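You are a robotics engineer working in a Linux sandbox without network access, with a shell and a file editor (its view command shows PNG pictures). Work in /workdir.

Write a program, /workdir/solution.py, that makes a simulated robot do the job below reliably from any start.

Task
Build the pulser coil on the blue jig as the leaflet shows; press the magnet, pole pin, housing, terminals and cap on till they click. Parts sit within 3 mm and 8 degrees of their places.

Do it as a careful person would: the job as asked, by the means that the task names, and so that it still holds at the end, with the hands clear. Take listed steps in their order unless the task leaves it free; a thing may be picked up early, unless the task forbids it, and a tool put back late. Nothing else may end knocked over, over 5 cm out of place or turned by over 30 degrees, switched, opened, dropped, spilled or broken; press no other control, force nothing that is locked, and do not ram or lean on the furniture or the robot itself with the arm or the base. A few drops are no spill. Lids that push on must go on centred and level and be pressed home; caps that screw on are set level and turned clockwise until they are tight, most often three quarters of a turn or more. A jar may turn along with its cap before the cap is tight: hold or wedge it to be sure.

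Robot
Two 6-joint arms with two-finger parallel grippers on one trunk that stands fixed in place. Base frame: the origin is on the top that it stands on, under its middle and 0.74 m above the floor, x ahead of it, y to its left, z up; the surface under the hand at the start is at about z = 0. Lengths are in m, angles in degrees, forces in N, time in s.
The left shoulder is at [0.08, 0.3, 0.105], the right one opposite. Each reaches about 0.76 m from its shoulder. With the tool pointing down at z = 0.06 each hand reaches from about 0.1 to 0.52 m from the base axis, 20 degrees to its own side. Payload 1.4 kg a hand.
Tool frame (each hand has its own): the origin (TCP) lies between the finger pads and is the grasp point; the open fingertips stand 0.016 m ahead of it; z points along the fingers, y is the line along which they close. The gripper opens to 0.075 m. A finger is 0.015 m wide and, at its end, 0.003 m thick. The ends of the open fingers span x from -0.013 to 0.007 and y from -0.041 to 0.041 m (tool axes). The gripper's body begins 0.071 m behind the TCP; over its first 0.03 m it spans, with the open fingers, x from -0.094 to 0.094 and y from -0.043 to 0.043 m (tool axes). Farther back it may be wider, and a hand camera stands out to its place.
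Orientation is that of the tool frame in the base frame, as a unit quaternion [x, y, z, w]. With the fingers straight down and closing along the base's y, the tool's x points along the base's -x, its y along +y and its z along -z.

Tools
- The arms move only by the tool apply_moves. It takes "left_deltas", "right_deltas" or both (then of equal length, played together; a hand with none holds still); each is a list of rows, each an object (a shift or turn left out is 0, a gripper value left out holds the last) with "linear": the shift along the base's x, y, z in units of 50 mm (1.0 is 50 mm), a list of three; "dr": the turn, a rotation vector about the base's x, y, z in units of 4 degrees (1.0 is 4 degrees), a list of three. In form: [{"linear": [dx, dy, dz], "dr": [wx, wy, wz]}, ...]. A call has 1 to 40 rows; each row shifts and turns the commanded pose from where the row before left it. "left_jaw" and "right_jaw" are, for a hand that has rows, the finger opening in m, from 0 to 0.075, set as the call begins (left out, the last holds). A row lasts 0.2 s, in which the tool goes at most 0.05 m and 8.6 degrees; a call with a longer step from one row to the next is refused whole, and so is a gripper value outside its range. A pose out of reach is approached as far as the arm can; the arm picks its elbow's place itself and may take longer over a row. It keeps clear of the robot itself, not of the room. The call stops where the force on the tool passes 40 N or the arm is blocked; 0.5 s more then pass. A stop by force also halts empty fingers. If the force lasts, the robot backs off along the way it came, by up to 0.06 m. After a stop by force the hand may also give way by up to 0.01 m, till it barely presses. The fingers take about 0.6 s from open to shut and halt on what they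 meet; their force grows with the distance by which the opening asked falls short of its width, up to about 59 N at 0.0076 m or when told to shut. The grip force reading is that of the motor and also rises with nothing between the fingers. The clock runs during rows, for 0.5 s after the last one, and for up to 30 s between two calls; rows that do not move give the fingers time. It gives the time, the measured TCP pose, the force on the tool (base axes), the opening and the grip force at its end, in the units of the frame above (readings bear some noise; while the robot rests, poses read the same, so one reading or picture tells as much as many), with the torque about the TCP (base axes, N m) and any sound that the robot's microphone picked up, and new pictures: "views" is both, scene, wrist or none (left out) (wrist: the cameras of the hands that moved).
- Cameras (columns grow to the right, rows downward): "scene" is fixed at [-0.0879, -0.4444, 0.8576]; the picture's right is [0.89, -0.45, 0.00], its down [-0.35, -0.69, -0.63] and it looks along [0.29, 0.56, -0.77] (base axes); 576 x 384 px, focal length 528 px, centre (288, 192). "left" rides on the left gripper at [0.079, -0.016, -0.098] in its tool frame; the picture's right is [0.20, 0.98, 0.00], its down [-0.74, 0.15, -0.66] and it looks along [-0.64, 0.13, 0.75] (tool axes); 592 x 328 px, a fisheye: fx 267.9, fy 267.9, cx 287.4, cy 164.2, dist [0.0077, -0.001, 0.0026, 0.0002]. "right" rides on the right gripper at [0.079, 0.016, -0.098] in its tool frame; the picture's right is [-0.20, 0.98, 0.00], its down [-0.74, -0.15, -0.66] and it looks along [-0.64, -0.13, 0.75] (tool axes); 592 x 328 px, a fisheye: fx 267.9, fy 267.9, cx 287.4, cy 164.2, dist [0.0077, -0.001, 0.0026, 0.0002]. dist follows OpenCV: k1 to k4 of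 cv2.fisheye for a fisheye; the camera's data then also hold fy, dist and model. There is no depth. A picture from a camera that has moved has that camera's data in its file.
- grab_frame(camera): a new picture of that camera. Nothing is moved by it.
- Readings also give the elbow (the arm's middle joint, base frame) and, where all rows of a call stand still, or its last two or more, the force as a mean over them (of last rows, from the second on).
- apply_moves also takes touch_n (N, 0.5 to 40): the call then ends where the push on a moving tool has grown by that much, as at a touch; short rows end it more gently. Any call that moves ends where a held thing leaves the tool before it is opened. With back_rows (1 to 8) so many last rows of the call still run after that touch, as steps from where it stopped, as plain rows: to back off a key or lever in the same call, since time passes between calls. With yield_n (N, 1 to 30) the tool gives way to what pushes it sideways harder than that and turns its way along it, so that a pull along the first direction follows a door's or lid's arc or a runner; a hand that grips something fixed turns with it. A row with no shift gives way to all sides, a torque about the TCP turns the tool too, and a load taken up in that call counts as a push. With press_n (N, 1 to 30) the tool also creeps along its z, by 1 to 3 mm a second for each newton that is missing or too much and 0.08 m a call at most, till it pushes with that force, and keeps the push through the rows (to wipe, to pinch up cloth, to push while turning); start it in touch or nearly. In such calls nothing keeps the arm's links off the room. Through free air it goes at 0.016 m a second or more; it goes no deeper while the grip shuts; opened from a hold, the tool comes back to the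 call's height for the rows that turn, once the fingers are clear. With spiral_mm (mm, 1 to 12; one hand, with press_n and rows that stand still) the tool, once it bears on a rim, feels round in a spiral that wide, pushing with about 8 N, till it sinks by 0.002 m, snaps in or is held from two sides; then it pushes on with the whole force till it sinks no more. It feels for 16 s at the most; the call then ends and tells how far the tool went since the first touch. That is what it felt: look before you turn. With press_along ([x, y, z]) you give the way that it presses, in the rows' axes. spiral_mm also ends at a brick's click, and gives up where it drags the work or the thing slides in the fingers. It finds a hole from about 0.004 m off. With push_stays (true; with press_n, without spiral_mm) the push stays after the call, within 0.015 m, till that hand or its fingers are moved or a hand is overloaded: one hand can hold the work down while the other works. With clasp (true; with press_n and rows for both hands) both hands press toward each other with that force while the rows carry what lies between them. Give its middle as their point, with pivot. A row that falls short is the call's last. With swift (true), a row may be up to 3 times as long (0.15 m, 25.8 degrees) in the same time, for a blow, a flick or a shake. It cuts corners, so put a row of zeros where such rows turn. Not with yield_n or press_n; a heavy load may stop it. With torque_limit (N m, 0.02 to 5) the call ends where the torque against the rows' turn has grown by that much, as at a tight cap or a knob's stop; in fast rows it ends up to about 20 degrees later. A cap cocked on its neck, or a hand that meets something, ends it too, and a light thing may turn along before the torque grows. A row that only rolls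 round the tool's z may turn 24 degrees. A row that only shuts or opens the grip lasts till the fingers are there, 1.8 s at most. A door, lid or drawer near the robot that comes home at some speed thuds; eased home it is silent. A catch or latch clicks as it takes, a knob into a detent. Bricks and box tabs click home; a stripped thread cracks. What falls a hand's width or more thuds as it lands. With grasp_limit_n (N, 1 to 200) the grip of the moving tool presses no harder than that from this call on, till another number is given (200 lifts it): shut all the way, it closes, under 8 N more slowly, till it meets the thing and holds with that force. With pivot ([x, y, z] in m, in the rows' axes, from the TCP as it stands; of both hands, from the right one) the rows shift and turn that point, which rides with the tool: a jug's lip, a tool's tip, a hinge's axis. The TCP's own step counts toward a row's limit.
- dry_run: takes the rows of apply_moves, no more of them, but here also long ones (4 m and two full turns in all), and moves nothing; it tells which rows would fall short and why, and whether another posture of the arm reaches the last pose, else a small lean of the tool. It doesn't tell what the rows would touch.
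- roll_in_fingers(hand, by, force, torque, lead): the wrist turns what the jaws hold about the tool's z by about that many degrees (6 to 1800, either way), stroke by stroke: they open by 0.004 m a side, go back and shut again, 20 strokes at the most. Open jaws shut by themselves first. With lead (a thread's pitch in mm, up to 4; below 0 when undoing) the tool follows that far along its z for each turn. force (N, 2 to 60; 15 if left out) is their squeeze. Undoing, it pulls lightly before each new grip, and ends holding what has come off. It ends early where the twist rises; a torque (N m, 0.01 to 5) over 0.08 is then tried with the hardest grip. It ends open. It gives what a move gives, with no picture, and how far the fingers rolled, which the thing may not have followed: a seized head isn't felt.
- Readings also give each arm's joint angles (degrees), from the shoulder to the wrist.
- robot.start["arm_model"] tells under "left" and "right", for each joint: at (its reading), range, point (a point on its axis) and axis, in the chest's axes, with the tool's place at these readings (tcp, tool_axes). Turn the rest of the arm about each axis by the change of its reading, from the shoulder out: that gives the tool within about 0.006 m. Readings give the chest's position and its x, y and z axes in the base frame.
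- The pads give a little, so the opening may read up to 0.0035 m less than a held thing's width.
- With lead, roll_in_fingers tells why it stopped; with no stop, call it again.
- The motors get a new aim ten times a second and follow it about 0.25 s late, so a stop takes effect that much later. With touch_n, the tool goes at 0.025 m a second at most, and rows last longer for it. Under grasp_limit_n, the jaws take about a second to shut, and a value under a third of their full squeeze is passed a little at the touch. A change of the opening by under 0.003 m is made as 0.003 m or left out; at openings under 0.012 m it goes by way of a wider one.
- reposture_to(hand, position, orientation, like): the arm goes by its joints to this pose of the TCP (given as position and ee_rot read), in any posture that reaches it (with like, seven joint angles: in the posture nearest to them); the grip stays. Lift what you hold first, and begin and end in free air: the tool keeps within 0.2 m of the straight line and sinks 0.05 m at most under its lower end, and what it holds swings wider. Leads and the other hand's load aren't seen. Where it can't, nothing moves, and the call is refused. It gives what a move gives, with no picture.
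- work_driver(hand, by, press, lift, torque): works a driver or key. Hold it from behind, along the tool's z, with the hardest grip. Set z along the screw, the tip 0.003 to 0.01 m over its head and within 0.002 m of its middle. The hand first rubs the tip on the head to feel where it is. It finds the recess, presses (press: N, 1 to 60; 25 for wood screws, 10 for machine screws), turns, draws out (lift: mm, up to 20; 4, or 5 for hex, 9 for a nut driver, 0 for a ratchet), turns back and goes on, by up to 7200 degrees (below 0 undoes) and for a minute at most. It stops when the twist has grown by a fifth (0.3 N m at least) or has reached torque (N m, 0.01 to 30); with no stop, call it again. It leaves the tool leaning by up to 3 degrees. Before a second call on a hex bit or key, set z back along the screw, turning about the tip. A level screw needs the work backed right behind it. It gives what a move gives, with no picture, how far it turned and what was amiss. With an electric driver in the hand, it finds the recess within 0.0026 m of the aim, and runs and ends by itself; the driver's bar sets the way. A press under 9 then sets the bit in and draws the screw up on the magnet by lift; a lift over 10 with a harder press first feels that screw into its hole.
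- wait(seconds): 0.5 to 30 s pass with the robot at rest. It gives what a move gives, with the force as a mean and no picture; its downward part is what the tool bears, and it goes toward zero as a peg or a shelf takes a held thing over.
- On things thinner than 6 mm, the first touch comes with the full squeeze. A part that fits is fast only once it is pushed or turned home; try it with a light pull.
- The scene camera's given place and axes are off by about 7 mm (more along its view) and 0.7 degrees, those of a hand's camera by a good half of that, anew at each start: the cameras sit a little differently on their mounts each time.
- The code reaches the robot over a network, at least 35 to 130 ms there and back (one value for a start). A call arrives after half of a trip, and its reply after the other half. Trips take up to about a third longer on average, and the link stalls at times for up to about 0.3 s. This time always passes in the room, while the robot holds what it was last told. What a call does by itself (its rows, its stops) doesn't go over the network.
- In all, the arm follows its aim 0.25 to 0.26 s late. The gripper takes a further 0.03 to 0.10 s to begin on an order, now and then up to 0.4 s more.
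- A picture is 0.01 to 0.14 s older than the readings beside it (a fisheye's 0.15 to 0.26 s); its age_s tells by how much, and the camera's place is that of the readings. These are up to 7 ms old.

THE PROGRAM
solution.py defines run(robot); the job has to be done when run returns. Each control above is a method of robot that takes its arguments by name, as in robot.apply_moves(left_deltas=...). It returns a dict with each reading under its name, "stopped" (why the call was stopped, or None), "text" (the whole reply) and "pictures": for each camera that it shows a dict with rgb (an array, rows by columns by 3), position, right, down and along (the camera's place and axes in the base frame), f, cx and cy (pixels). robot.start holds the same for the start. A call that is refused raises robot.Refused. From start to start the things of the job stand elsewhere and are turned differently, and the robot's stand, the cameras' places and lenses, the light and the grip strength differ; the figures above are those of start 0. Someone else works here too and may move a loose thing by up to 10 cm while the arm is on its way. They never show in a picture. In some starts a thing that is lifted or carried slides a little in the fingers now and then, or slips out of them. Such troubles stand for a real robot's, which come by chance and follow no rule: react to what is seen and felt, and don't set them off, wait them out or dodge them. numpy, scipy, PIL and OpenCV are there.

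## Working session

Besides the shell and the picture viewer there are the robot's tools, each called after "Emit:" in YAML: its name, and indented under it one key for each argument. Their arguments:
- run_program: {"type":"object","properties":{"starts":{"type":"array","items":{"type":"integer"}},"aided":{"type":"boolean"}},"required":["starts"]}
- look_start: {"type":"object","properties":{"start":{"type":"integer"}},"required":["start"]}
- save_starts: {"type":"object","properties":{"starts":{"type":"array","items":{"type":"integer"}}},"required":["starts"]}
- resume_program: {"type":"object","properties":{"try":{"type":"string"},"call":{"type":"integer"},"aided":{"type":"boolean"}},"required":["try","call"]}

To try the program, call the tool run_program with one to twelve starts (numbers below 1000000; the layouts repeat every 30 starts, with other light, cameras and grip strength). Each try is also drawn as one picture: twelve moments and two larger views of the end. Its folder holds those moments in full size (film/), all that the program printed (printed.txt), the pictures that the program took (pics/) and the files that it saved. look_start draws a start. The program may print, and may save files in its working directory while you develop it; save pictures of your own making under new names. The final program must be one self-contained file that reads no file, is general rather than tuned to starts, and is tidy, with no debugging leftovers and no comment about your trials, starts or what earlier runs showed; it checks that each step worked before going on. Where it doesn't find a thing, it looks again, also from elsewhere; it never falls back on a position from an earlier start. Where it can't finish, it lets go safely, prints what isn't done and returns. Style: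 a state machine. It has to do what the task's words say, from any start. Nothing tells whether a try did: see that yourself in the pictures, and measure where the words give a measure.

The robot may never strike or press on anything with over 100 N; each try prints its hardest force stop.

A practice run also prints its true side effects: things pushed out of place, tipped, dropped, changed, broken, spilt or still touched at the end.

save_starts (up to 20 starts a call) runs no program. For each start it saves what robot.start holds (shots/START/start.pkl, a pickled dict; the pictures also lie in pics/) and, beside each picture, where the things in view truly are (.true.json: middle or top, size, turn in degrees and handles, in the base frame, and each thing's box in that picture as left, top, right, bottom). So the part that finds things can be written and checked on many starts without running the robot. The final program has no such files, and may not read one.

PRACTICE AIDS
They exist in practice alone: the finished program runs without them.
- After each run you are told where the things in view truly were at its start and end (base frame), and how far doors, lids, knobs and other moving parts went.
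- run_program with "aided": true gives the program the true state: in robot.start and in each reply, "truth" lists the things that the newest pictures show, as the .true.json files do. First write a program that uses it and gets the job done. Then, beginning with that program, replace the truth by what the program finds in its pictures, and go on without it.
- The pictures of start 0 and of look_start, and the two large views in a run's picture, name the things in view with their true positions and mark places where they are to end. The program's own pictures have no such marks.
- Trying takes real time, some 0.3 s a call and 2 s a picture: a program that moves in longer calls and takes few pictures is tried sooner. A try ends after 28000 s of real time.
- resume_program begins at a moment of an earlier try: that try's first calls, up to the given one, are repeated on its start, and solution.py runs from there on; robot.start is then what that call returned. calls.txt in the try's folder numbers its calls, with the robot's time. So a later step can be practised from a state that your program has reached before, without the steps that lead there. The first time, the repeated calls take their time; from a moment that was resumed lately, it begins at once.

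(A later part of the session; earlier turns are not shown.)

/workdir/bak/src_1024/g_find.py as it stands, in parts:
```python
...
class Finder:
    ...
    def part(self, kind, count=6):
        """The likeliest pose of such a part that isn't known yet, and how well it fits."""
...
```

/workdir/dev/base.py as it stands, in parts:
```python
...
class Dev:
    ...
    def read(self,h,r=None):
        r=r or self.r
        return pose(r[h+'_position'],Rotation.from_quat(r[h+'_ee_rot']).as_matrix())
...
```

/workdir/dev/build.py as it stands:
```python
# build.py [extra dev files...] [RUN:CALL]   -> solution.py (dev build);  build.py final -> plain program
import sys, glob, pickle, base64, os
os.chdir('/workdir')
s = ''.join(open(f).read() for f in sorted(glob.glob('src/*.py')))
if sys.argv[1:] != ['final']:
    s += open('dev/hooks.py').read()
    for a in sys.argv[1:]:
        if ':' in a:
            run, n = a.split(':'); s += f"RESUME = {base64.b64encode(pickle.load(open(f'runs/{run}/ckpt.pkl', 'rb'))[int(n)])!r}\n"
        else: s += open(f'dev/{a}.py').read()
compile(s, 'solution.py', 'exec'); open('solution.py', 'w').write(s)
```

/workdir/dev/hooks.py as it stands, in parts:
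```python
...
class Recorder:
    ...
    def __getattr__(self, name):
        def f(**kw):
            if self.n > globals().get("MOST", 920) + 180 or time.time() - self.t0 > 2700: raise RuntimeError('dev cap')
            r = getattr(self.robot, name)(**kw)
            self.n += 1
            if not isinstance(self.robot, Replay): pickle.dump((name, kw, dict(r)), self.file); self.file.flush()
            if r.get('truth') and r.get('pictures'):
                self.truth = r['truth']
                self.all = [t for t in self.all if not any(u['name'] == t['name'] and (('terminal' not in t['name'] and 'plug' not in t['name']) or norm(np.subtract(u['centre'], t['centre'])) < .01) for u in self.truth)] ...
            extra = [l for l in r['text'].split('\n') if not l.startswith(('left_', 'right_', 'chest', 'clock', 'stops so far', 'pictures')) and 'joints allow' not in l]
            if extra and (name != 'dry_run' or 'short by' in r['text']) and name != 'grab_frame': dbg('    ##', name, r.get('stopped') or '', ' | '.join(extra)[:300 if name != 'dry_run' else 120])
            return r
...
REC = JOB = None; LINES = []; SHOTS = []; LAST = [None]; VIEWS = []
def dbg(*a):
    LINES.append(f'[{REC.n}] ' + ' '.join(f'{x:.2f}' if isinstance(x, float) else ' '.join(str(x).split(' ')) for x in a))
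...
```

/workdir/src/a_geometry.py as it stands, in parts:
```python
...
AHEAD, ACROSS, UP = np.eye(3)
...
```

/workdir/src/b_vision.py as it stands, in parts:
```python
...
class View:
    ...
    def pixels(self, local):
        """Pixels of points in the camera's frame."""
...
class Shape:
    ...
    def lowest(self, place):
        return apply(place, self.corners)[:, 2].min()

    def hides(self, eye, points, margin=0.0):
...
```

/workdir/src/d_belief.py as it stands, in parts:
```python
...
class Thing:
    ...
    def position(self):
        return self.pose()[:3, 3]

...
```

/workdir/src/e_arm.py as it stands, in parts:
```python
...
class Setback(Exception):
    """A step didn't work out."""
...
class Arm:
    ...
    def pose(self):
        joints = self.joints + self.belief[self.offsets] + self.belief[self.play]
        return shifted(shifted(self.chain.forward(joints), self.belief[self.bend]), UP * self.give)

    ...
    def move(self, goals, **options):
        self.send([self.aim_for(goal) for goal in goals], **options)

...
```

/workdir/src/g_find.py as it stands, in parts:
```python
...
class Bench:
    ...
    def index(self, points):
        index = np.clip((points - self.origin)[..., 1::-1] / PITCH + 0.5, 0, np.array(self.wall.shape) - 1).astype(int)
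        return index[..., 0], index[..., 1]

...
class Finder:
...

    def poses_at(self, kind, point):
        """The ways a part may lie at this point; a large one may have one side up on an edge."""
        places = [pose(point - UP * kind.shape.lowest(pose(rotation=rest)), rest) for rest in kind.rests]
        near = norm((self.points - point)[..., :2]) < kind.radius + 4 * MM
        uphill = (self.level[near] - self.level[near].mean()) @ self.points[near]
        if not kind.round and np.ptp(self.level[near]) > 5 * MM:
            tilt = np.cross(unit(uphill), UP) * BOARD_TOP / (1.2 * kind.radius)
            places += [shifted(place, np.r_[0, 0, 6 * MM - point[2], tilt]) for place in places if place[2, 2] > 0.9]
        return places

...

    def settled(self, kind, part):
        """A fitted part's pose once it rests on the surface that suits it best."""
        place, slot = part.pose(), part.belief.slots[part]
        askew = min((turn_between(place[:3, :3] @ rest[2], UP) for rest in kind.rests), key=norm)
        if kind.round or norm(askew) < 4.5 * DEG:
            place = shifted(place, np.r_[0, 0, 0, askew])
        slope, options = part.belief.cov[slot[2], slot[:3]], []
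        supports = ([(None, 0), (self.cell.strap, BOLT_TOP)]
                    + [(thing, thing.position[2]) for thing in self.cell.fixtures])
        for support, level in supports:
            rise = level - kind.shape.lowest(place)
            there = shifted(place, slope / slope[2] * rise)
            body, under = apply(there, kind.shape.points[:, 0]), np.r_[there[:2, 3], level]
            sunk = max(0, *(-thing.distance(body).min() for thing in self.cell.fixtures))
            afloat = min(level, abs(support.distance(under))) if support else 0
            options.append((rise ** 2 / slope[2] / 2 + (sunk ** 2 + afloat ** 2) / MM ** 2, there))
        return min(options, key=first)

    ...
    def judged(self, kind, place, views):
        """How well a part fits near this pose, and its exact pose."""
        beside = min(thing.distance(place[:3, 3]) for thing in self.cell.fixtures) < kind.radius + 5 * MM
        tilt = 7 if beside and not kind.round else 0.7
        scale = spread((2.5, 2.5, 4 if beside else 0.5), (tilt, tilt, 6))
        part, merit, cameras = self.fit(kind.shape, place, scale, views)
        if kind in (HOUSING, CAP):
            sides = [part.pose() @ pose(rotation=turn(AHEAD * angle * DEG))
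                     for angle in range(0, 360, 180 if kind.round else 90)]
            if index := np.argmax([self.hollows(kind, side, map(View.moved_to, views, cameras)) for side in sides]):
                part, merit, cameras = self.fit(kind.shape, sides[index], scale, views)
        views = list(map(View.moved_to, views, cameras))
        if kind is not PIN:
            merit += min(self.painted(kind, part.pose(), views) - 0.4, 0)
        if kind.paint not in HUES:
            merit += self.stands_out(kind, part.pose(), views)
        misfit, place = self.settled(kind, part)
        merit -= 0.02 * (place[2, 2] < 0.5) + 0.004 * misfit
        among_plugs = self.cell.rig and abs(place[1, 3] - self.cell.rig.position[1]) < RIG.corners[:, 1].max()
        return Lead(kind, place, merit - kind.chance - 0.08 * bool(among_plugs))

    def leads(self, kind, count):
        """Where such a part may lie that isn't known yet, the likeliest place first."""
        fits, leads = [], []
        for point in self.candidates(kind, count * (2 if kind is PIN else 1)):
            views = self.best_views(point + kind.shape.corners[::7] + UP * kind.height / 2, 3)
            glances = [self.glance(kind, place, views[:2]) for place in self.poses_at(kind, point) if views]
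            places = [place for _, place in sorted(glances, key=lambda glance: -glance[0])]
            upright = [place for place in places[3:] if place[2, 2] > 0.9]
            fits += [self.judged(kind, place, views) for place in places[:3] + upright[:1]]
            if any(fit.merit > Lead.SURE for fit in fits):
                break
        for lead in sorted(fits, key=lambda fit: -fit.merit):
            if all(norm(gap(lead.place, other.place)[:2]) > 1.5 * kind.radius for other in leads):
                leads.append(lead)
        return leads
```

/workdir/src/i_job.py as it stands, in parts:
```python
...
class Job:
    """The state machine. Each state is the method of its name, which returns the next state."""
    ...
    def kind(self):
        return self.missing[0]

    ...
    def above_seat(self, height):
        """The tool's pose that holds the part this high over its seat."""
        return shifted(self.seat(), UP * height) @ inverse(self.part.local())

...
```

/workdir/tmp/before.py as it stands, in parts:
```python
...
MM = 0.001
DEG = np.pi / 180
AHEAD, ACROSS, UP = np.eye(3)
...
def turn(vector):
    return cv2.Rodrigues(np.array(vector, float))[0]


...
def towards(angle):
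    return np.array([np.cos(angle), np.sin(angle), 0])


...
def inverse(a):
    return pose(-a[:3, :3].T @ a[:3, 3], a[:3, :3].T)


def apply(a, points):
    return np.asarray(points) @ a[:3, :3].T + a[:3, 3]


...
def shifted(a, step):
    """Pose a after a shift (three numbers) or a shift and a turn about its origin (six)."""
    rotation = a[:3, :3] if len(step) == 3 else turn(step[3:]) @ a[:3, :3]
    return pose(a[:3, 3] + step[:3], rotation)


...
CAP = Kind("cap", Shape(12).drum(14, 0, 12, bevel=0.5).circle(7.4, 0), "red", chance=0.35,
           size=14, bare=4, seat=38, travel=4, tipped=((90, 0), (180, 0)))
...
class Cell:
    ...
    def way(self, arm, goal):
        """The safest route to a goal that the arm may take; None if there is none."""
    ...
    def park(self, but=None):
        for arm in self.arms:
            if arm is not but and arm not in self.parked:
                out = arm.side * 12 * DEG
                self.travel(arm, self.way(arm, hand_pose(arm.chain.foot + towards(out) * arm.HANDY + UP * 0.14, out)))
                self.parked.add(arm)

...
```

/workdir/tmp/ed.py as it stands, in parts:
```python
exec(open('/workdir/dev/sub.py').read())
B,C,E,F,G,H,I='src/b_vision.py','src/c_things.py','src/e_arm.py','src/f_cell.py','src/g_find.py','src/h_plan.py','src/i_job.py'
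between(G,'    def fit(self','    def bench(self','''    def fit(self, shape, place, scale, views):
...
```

```bash
cd /workdir && python3 - <<'EOF'
p='src/g_find.py'; s=open(p).read()
s=s.replace('''    def settled(self, kind, part):''','''    def misshapen(self, kind, place, views):
        """How much the patch of a part's paint differs in form from a part at this place."""
        spokes = np.array([towards(angle) for angle in np.arange(32) * np.pi / 16]) * 1.6 * kind.radius
        total = 0
        for view in views:
            paint, back = self.paint(view, kind.paint), inverse(place) @ view.pose
            fan = inverse(back)[:3, 3] + spokes[:, None] * np.linspace(1, 0, 60)[:, None]
            expected = kind.shape.hides(back[:3, 3], apply(back, 2 * fan)).mean(1)
            for _ in range(4):
                along = cv2.remap(paint, np.float32(view.pixels(fan)), None, cv2.INTER_LINEAR)
                excess = np.maximum.accumulate(along, axis=1).mean(1) - expected
                fan += 2 * excess @ spokes / len(spokes)
            total += excess.std()
        return total

    def settled(self, kind, part):''')
s=s.replace('''            upright = [place for place in places[3:] if place[2, 2] > 0.9]
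''','''            if kind is CAP and places:  # its edges fit about as well however it lies
                places = [pose(places[0][:3, 3] * [1, 1, 0] + UP * place[2, 3], turn(UP * angle * DEG) @ place[:3, :3])
                          for place in places for angle in (-10, 0, 10)]
                places = [min(places, key=lambda place: self.misshapen(kind, place, views))]
            upright = [place for place in places[3:] if place[2, 2] > 0.9]
''')
open(p,'w').write(s)
EOF
python3 dev/lying.py cap; cat src/e_arm.py
```

```text
art300 529 180/88 dh-4 0.31; art303 116 0/88 dh63 0.33; art303 163 0/90 dh3 0.26; art303 318 0/88 dh4 0.25; art303 326 0/88 dh25 0.34; art306 185 0/88 dh19 0.16; art306 346 0/88 dh23 0.35; art306 525 0/88 dh-23 0.35; art323 351 0/88 dh-80 0.30; 
 [((0, 0, False), 31), ((1, 0, True), 8), ((1, 1, False), 33), ((1, 2, True), 1), ((2, 2, False), 15)] time 0.37
# -------------------------------------------------------------------------------- the arms

class Setback(Exception):
    """A step didn't work out."""


class Swing(Enum):
    """How an arm goes round its shoulder."""

    DIRECT = auto()
    TUCKED = auto()  # at a handy length
    WIDE = auto()  # away from the trunk before the hand turns


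class Link:
    """The robot, its latest reply, and how many parts it has heard click home and not pop out."""

    def __init__(self, robot):
        self.robot, self.reply, self.clicks, self.popped = robot, robot.start, 0, False

    def call(self, control, **arguments):
        try:
            reply = getattr(self.robot, control)(**arguments)
        except self.robot.Refused as refusal:
            raise Setback(f"the robot refused: {refusal}") from refusal
        heard = " ".join(line for line in reply["text"].splitlines() if line.startswith("heard"))
        self.clicks += heard.count("snap") - heard.count("pop")
        self.popped |= "pop" in heard
        if control in ("apply_moves", "reposture_to"):
            self.reply = reply
        return reply


class Arm:
    """One arm. Its methods take and give true poses; only aim and reading are the motors' own."""

    PLAY = np.array([0.15, 0.04, 0.04, 0.2, 0.15, 0.15]) * DEG
    HANDY = 0.23  # a distance from the shoulder where the hand is in nobody's way
    STIFFNESS = np.array([80, 80, 80, 10, 10, 10])  # N m for each radian

    def __init__(self, name, link, belief):
        self.name, self.link, self.belief = name, link, belief
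        self.chain = Chain(link.reply["arm_model"][name], np.array(link.reply["chest position"]))
        self.side = np.sign(self.chain.foot[1])
        self.keys = self.offsets, self.play, self.bend = [(name, k) for k in ("offsets", "play", "bend")]
        belief.reset(self.offsets, np.array([1.2, 1.0, 1.2, 2.5, 1.2, 3.0]) * DEG)
        belief.reset(self.play, self.PLAY)
        belief.reset(self.bend, spread(1.5, 0.4))
        self.aim, self.give, self.stopped = self.reading, 0.0, False
        self.joints = self.chain.solve(self.reading)
        mount = inverse(self.reading) @ View(link.reply["pictures"][name]).pose
        self.camera = Thing(belief, mount, spread(3.2, 0.25), carrier=self)
        self.fingers = Thing(belief, np.eye(4), spread(0.01, 0.01), self.finger_shape(), self)
        self.held = None

    def value(self, what):
        return np.array(self.link.reply[f"{self.name}_{what}"])

    @property
    def reading(self):
        return pose(self.value("position"), Rotation.from_quat(self.value("ee_rot")).as_matrix())

    @property
    def opening(self):
        return float(self.value("gripper_width"))

    @property
    def force(self):
        return self.value("ft_force")

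    def finger_shape(self):
        return finger_shape(round(self.opening / MM, 1))

    def points(self):
        return hand_points(round(self.opening / MM), round(self.opening / MM))

    def pose(self):
        joints = self.joints + self.belief[self.offsets] + self.belief[self.play]
        return shifted(shifted(self.chain.forward(joints), self.belief[self.bend]), UP * self.give)

    def motor_joints(self, goal):
        joints = self.chain.solve(shifted(goal, -self.belief[self.bend]))
        return None if joints is None else joints - self.belief[self.offsets] - self.belief[self.play]

    def room(self, goal):
        return self.chain.room(self.motor_joints(goal))

    def within_reach(self, goal, most=90 * DEG):
        """The goal, turned as little as the joints need: away from the shoulder, or to an easier pose."""
        out = bearing(goal[:3, 3] - self.chain.foot)
        axes = np.cross(towards(out), UP), unit(gap(goal, hand_pose(goal[:3, 3], out, 30 * DEG))[3:])
        for angle, axis in product(np.arange(0, most, 2 * DEG), axes):
            turned = shifted(goal, np.r_[0, 0, 0, axis * angle])
            if self.room(turned) > 2.5 * DEG:
                return turned
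        raise Setback(f"the {self.name} hand can't reach {goal[:3, 3].round(3)}")

    def aim_for(self, goal):
        joints = self.motor_joints(goal)
        if self.chain.room(joints) < 0:
            raise Setback(f"the {self.name} hand can't reach {goal[:3, 3].round(3)}")
        return self.chain.forward(joints)

    def rows(self, aims, pace):
        """The steps that lead through these aims, at most pace a row."""
        steps, last = [], self.aim
        for aim in aims:
            step = gap(last, aim)
            count = int(max(norm(step[:3]) / pace, norm(step[3:]) / (8 * DEG))) + 1
            steps += [step / count] * count
            last = aim
        return steps

    def deltas(self, steps):
        return {f"{self.name}_deltas": [{"linear": (s[:3] / 0.05).tolist(), "dr": (s[3:] / (4 * DEG)).tolist()}
                                        for s in steps]}

    def send(self, aims, pace=0.03, rest=0, jaw=None, **options):
        """Lead the motors through these aims."""
        steps = self.rows(aims, pace) + [np.zeros(6)] * rest
        if jaw is not None:
            options[f"{self.name}_jaw"] = float(np.clip(jaw, 0, 0.075))
        for start in range(0, len(steps), 40):
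            reply = self.drive("apply_moves", **self.deltas(steps[start:start + 40]), **options)
            if reply["stopped"] or "out of reach" in reply["text"] or "now the measured" in reply["text"]:
                self.aim, self.give, self.stopped = self.reading, 0.0, True
                raise Setback(f"the {self.name} arm was stopped")
        self.aim = [self.aim, *aims][-1]
        self.give = np.interp(self.lag / MM, (3, 8, 45), (0, 0.7, 2.6)) * MM  # of the links, unseen by the motors

    def drive(self, control, **arguments):
        """The farther the joints go, the less still holds of their play and the links' bend."""
        before, reply = self.reading, self.link.call(control, **arguments)
        joints = self.chain.solve(self.reading, self.value("joint angles")[Chain.MOVING] * DEG)
        moved = gap(before, self.reading)
        way = norm(moved[:3]) + 0.15 * norm(moved[3:])
        self.belief.fade(self.play, np.exp(-0.005 - way / 0.06 - np.abs(joints - self.joints) / (1.5 * DEG)))
        self.belief.fade(self.bend, np.exp(-way / 0.5))
        self.joints = joints
        self.fingers.shape = self.finger_shape()
        return reply

    def move(self, goals, **options):
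        self.send([self.aim_for(goal) for goal in goals], **options)

    def nudge(self, step, **options):
        self.send([shifted(self.aim, step)], **options)

    def settle(self, goal, within, tries=6):
        """Creep up to a nearby goal against the joints' friction, but not against a hindrance."""
        for _ in range(tries):
            error = gap(self.pose(), goal)
            if norm(error[:3]) < within and norm(error[3:]) < 0.8 * DEG or self.lag > 9 * MM and error[2] < 0:
                return
            self.nudge(error * np.repeat([0.8, 0.5], 3), pace=0.004, rest=1)

    @property
    def lag(self):
        """How far the motors aim below the tool; it tells how hard the hand bears down."""
        return self.reading[2, 3] - self.aim[2, 3]

    def lower(self, most):
        """Go down, by this much at most, till the hand bears lightly on something or skids off it."""
        lowest = self.reading[2, 3] - most
        while self.reading[2, 3] > lowest:
            before = self.reading
            self.nudge(-UP * (7.5 * MM - min(self.lag, 5.5 * MM)), pace=0.002)
            moved = gap(before, self.reading)
            if -moved[2] < max(0.8 * MM, 0.7 * norm(moved[:2])) and (self.force[2] > 2.2 or self.lag > 10 * MM):
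                return True
        return False

    def push(self, joints, point, force):
        """Aim the soft joints beyond these angles, so that the hand presses straight down at point."""
        load = -UP * force
        torques = self.chain.motion(joints)[1] @ np.r_[load, np.cross(point - self.pose()[:3, 3], load)]
        self.send([self.chain.forward(joints + torques / self.STIFFNESS)], pace=0.004, rest=1)

    def set_jaw(self, opening):
        self.send([], rest=3, jaw=opening)

    def lift(self, height):
        """Go straight up. After a stop only a move by the joints tells the motors' aim again."""
        goal = self.within_reach(shifted(self.pose(), UP * height))
        if self.stopped:
            with suppress(Setback):
                aim = self.aim_for(goal)
                self.drive("reposture_to", hand=self.name, like=self.value("joint angles").tolist(),
                           position=aim[:3, 3].tolist(),
                           orientation=Rotation.from_matrix(aim[:3, :3]).as_quat().tolist())
                self.stopped = bool(self.link.reply["stopped"])
                self.aim = self.reading if self.stopped else aim
        self.move([goal], pace=0.006)

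    def route(self, goal, height, swing):
        """Poses that lead straight up, round the shoulder at this height, and down to the goal."""
        def polar(a):
            out = (a[:3, 3] - self.chain.foot)[:2]
            twist = turn_vector(hand_pose(0 * UP, bearing(out))[:3, :3].T @ a[:3, :3])
            return np.r_[bearing(out), norm(out), a[2, 3], twist]

        def cartesian(p):
            position = self.chain.foot + [p[1] * np.cos(p[0]), p[1] * np.sin(p[0]), p[2]]
            return hand_pose(position, p[0]) @ pose(rotation=turn(p[3:]))

        corners = np.repeat([polar(self.pose()), polar(goal)], 3, axis=0)
        corners[1:5, 2] = np.maximum(corners[1:5, 2], height)
        if swing is Swing.TUCKED:
            corners[2:4, 1] = self.HANDY
        if swing is Swing.WIDE:
            corners[2:4, 0] = np.clip(corners[2:4, 0], -70 * DEG, 70 * DEG)
        poses = []
        for a, b in zip(corners, corners[1:]):
            count = int(np.ceil(norm((b - a) * [0.3, 1, 1, 0.2, 0.2, 0.2]) / 0.026))
            poses += [cartesian(p) for p in np.linspace(a, b, count + 1)[1:]]
        return [self.within_reach(a) for a in poses[:-1]] + [goal]

    def may_follow(self, route):
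        """Whether the robot's own check lets the arm go this way, with some room at its end."""
        around = [shifted(route[-1], towards(angle * DEG) * 7 * MM) for angle in (0, 90, 180, 270)]
        aims = [self.aim] + [self.aim_for(a) for a in route[::-len(route) // 36][::-1] + around if self.room(a) > 0]
        reply = self.link.call("dry_run", **self.deltas([gap(a, b) for a, b in zip(aims, aims[1:])]))
        return "would meet" not in reply["text"]
```

```bash
cd /workdir && python3 - <<'EOF'
p='src/g_find.py'; s=open(p).read()
a=s.index("            if kind is CAP and places:"); b=s.index("            upright = [place for")
s=s[:a]+s[b:]
s=s.replace('''for place in self.poses_at(kind, point) if views]''','''for place in self.poses_at(kind, point, views) if views]''')
s=s.replace('''    def poses_at(self, kind, point):
        """The ways a part may lie at this point; a large one may have one side up on an edge."""
        places = [pose(point - UP * kind.shape.lowest(pose(rotation=rest)), rest) for rest in kind.rests]
''','''    def poses_at(self, kind, point, views):
        """The ways a part may lie at this point; a large one may have one side up on an edge.
        The cap's edges fit about as well however it lies, but the form of its red patch tells."""
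        places = [pose(point - UP * kind.shape.lowest(pose(rotation=rest)), rest) for rest in kind.rests]
        if kind is CAP:
            places = [shifted(place, np.r_[0, 0, 0, UP * angle * DEG]) for place in places for angle in (-10, 0, 10)]
            return [min(places, key=lambda place: self.misshapen(kind, place, views))]
''')
open(p,'w').write(s)
EOF
python3 dev/lying.py cap
```

```text
art300 529 180/88 dh-4 0.31; art303 155 180/90 dh3 0.38; art303 163 0/90 dh3 0.26; art303 326 0/88 dh25 0.34; art303 361 0/86 dh-11 0.28; art303 367 180/86 dh25 0.23; art303 473 180/90 dh5 0.36; art303 502 180/90 dh-16 0.38; art306 346 0/88 dh23 0.35; art309 165 180/88 dh72 0.35; art309 364 180/88 dh-86 0.41; art309 385 180/88 dh60 0.40; art312 326 180/88 dh1 0.49; art312 334 0/88 dh14 0.16; art323 148 180/88 dh-17 0.32; art323 187 180/88 dh-10 0.38; art323 264 0/88 dh86 0.32; art323 460 180/88 dh-6 0.37; 324742 107 180/90 dh60 0.31; 324742 113 180/90 dh16 0.34; 324742 405 180/88 dh-38 0.26; 324742 437 180/90 dh5 0.28; 
 [((0, 0, False), 31), ((1, 0, True), 6), ((1, 1, False), 20), ((1, 2, True), 16), ((2, 2, False), 15)] time 0.36
```

```bash
cd /workdir && grep -n -A4 "def turned_over" src/a_geometry.py; python3 - <<'EOF'
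p='/workdir/src/g_find.py'; s=open(p).read()
old=s[s.index("            sides = [part.pose() @ pose(rotation=turn(AHEAD"):s.index("            if index := np.argmax")]
s=s.replace(old,'''            flips = [ACROSS * 0, ACROSS * np.pi] if kind.round else np.outer(range(4), AHEAD * np.pi / 2)
            sides = [part.pose() @ pose(rotation=turn(flip)) for flip in flips]
''')
open(p,'w').write(s)
EOF
python3 dev/lying.py cap; cp src/g_find.py tmp/g_keep.py; sed -i 's/        if kind is CAP:\n            places = \[shifted/XX/' src/g_find.py; python3 - <<'EOF'
p='/workdir/src/g_find.py'; s=open(p).read()
open(p,'w').write(s.replace("if kind is CAP:\n            places = [shifted","if 0:\n            places = [shifted"))
EOF
python3 dev/lying.py cap; cp tmp/g_keep.py src/g_find.py
```

```text
95:def turned_over(a):
96-    return a @ np.diag([1, -1, -1, 1])
97-
98-
99-def hand_pose(position, heading, lean=0.0):

 [((0, 0, False), 31), ((1, 1, False), 42), ((2, 2, False), 15)] time 0.37
art303 163 0/90 dh-28 0.28; art303 209 0/88 dh46 0.21; art303 318 0/88 dh-61 0.36; art306 185 0/88 dh19 0.19; art312 334 0/88 dh37 0.20; 324742 107 0/90 dh70 0.33; 324742 362 0/88 dh66 0.19; 
 [((0, 0, False), 31), ((1, 0, True), 7), ((1, 1, False), 35), ((2, 2, False), 15)] time 0.68
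```

```bash
cd /workdir; python3 dev/lying.py collect '03[234]_*' && python3 dev/lying.py cap '03[234]*'; cat > dev/drop2.py <<'EOF'

# dev experiment: the whole job, with parts dropped on their way now and then
CHANCE = 0.35; MOST = 1300; DROPPED = set()
_carry0 = Job.carry
def _carry(self):
    cell, arm, kind = self.cell, self.arm, self.kind
    rng = np.random.default_rng(REC.n + int(abs(cell.jig.position[1]) * 1e9))
    step = len(cell.built); new = step not in DROPPED; DROPPED.add(step)
    if not new or rng.random() > CHANCE: return _carry0(self)
    cell.park(but=arm)
    route = cell.way(arm, self.above_seat(kind.travel + 12 * MM))
    if not route or len(route) < 3: return _carry0(self)
    i = rng.integers(1, len(route) - 1)
    cell.parked.discard(arm)
    arm.move(route[:i], pace=0.02)
    dbg('@@ drop', kind.name, 'from', (self.part.position - cell.jig.position * [1, 1, 0]) * 1e3); print(LINES[-1])
    arm.move(route[i:i + 1], pace=0.01, jaw=self.plan.width + 8 * MM)
    raise Setback('dropped')
Job.carry = _carry
EOF
sed -i 's/time.time() - self.t0 > 2700/time.time() - self.t0 > 3300/' dev/hooks.py; python3 dev/build.py aid && timeout 500 python3 dev/fake.py 011_start33 | tail -3; python3 dev/build.py drop2
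```

```text
[8, 8, 8, 8, 8, 8, 8, 11, 9, 11, 8, 18, 8, 11, 9, 10, 8, 8, 8, 10, 8, 8, 10, 8, 10, 8, 8, 8, 9, 8]

 [((0, 0, False), 30)] time 0.28
The coil is built.
```

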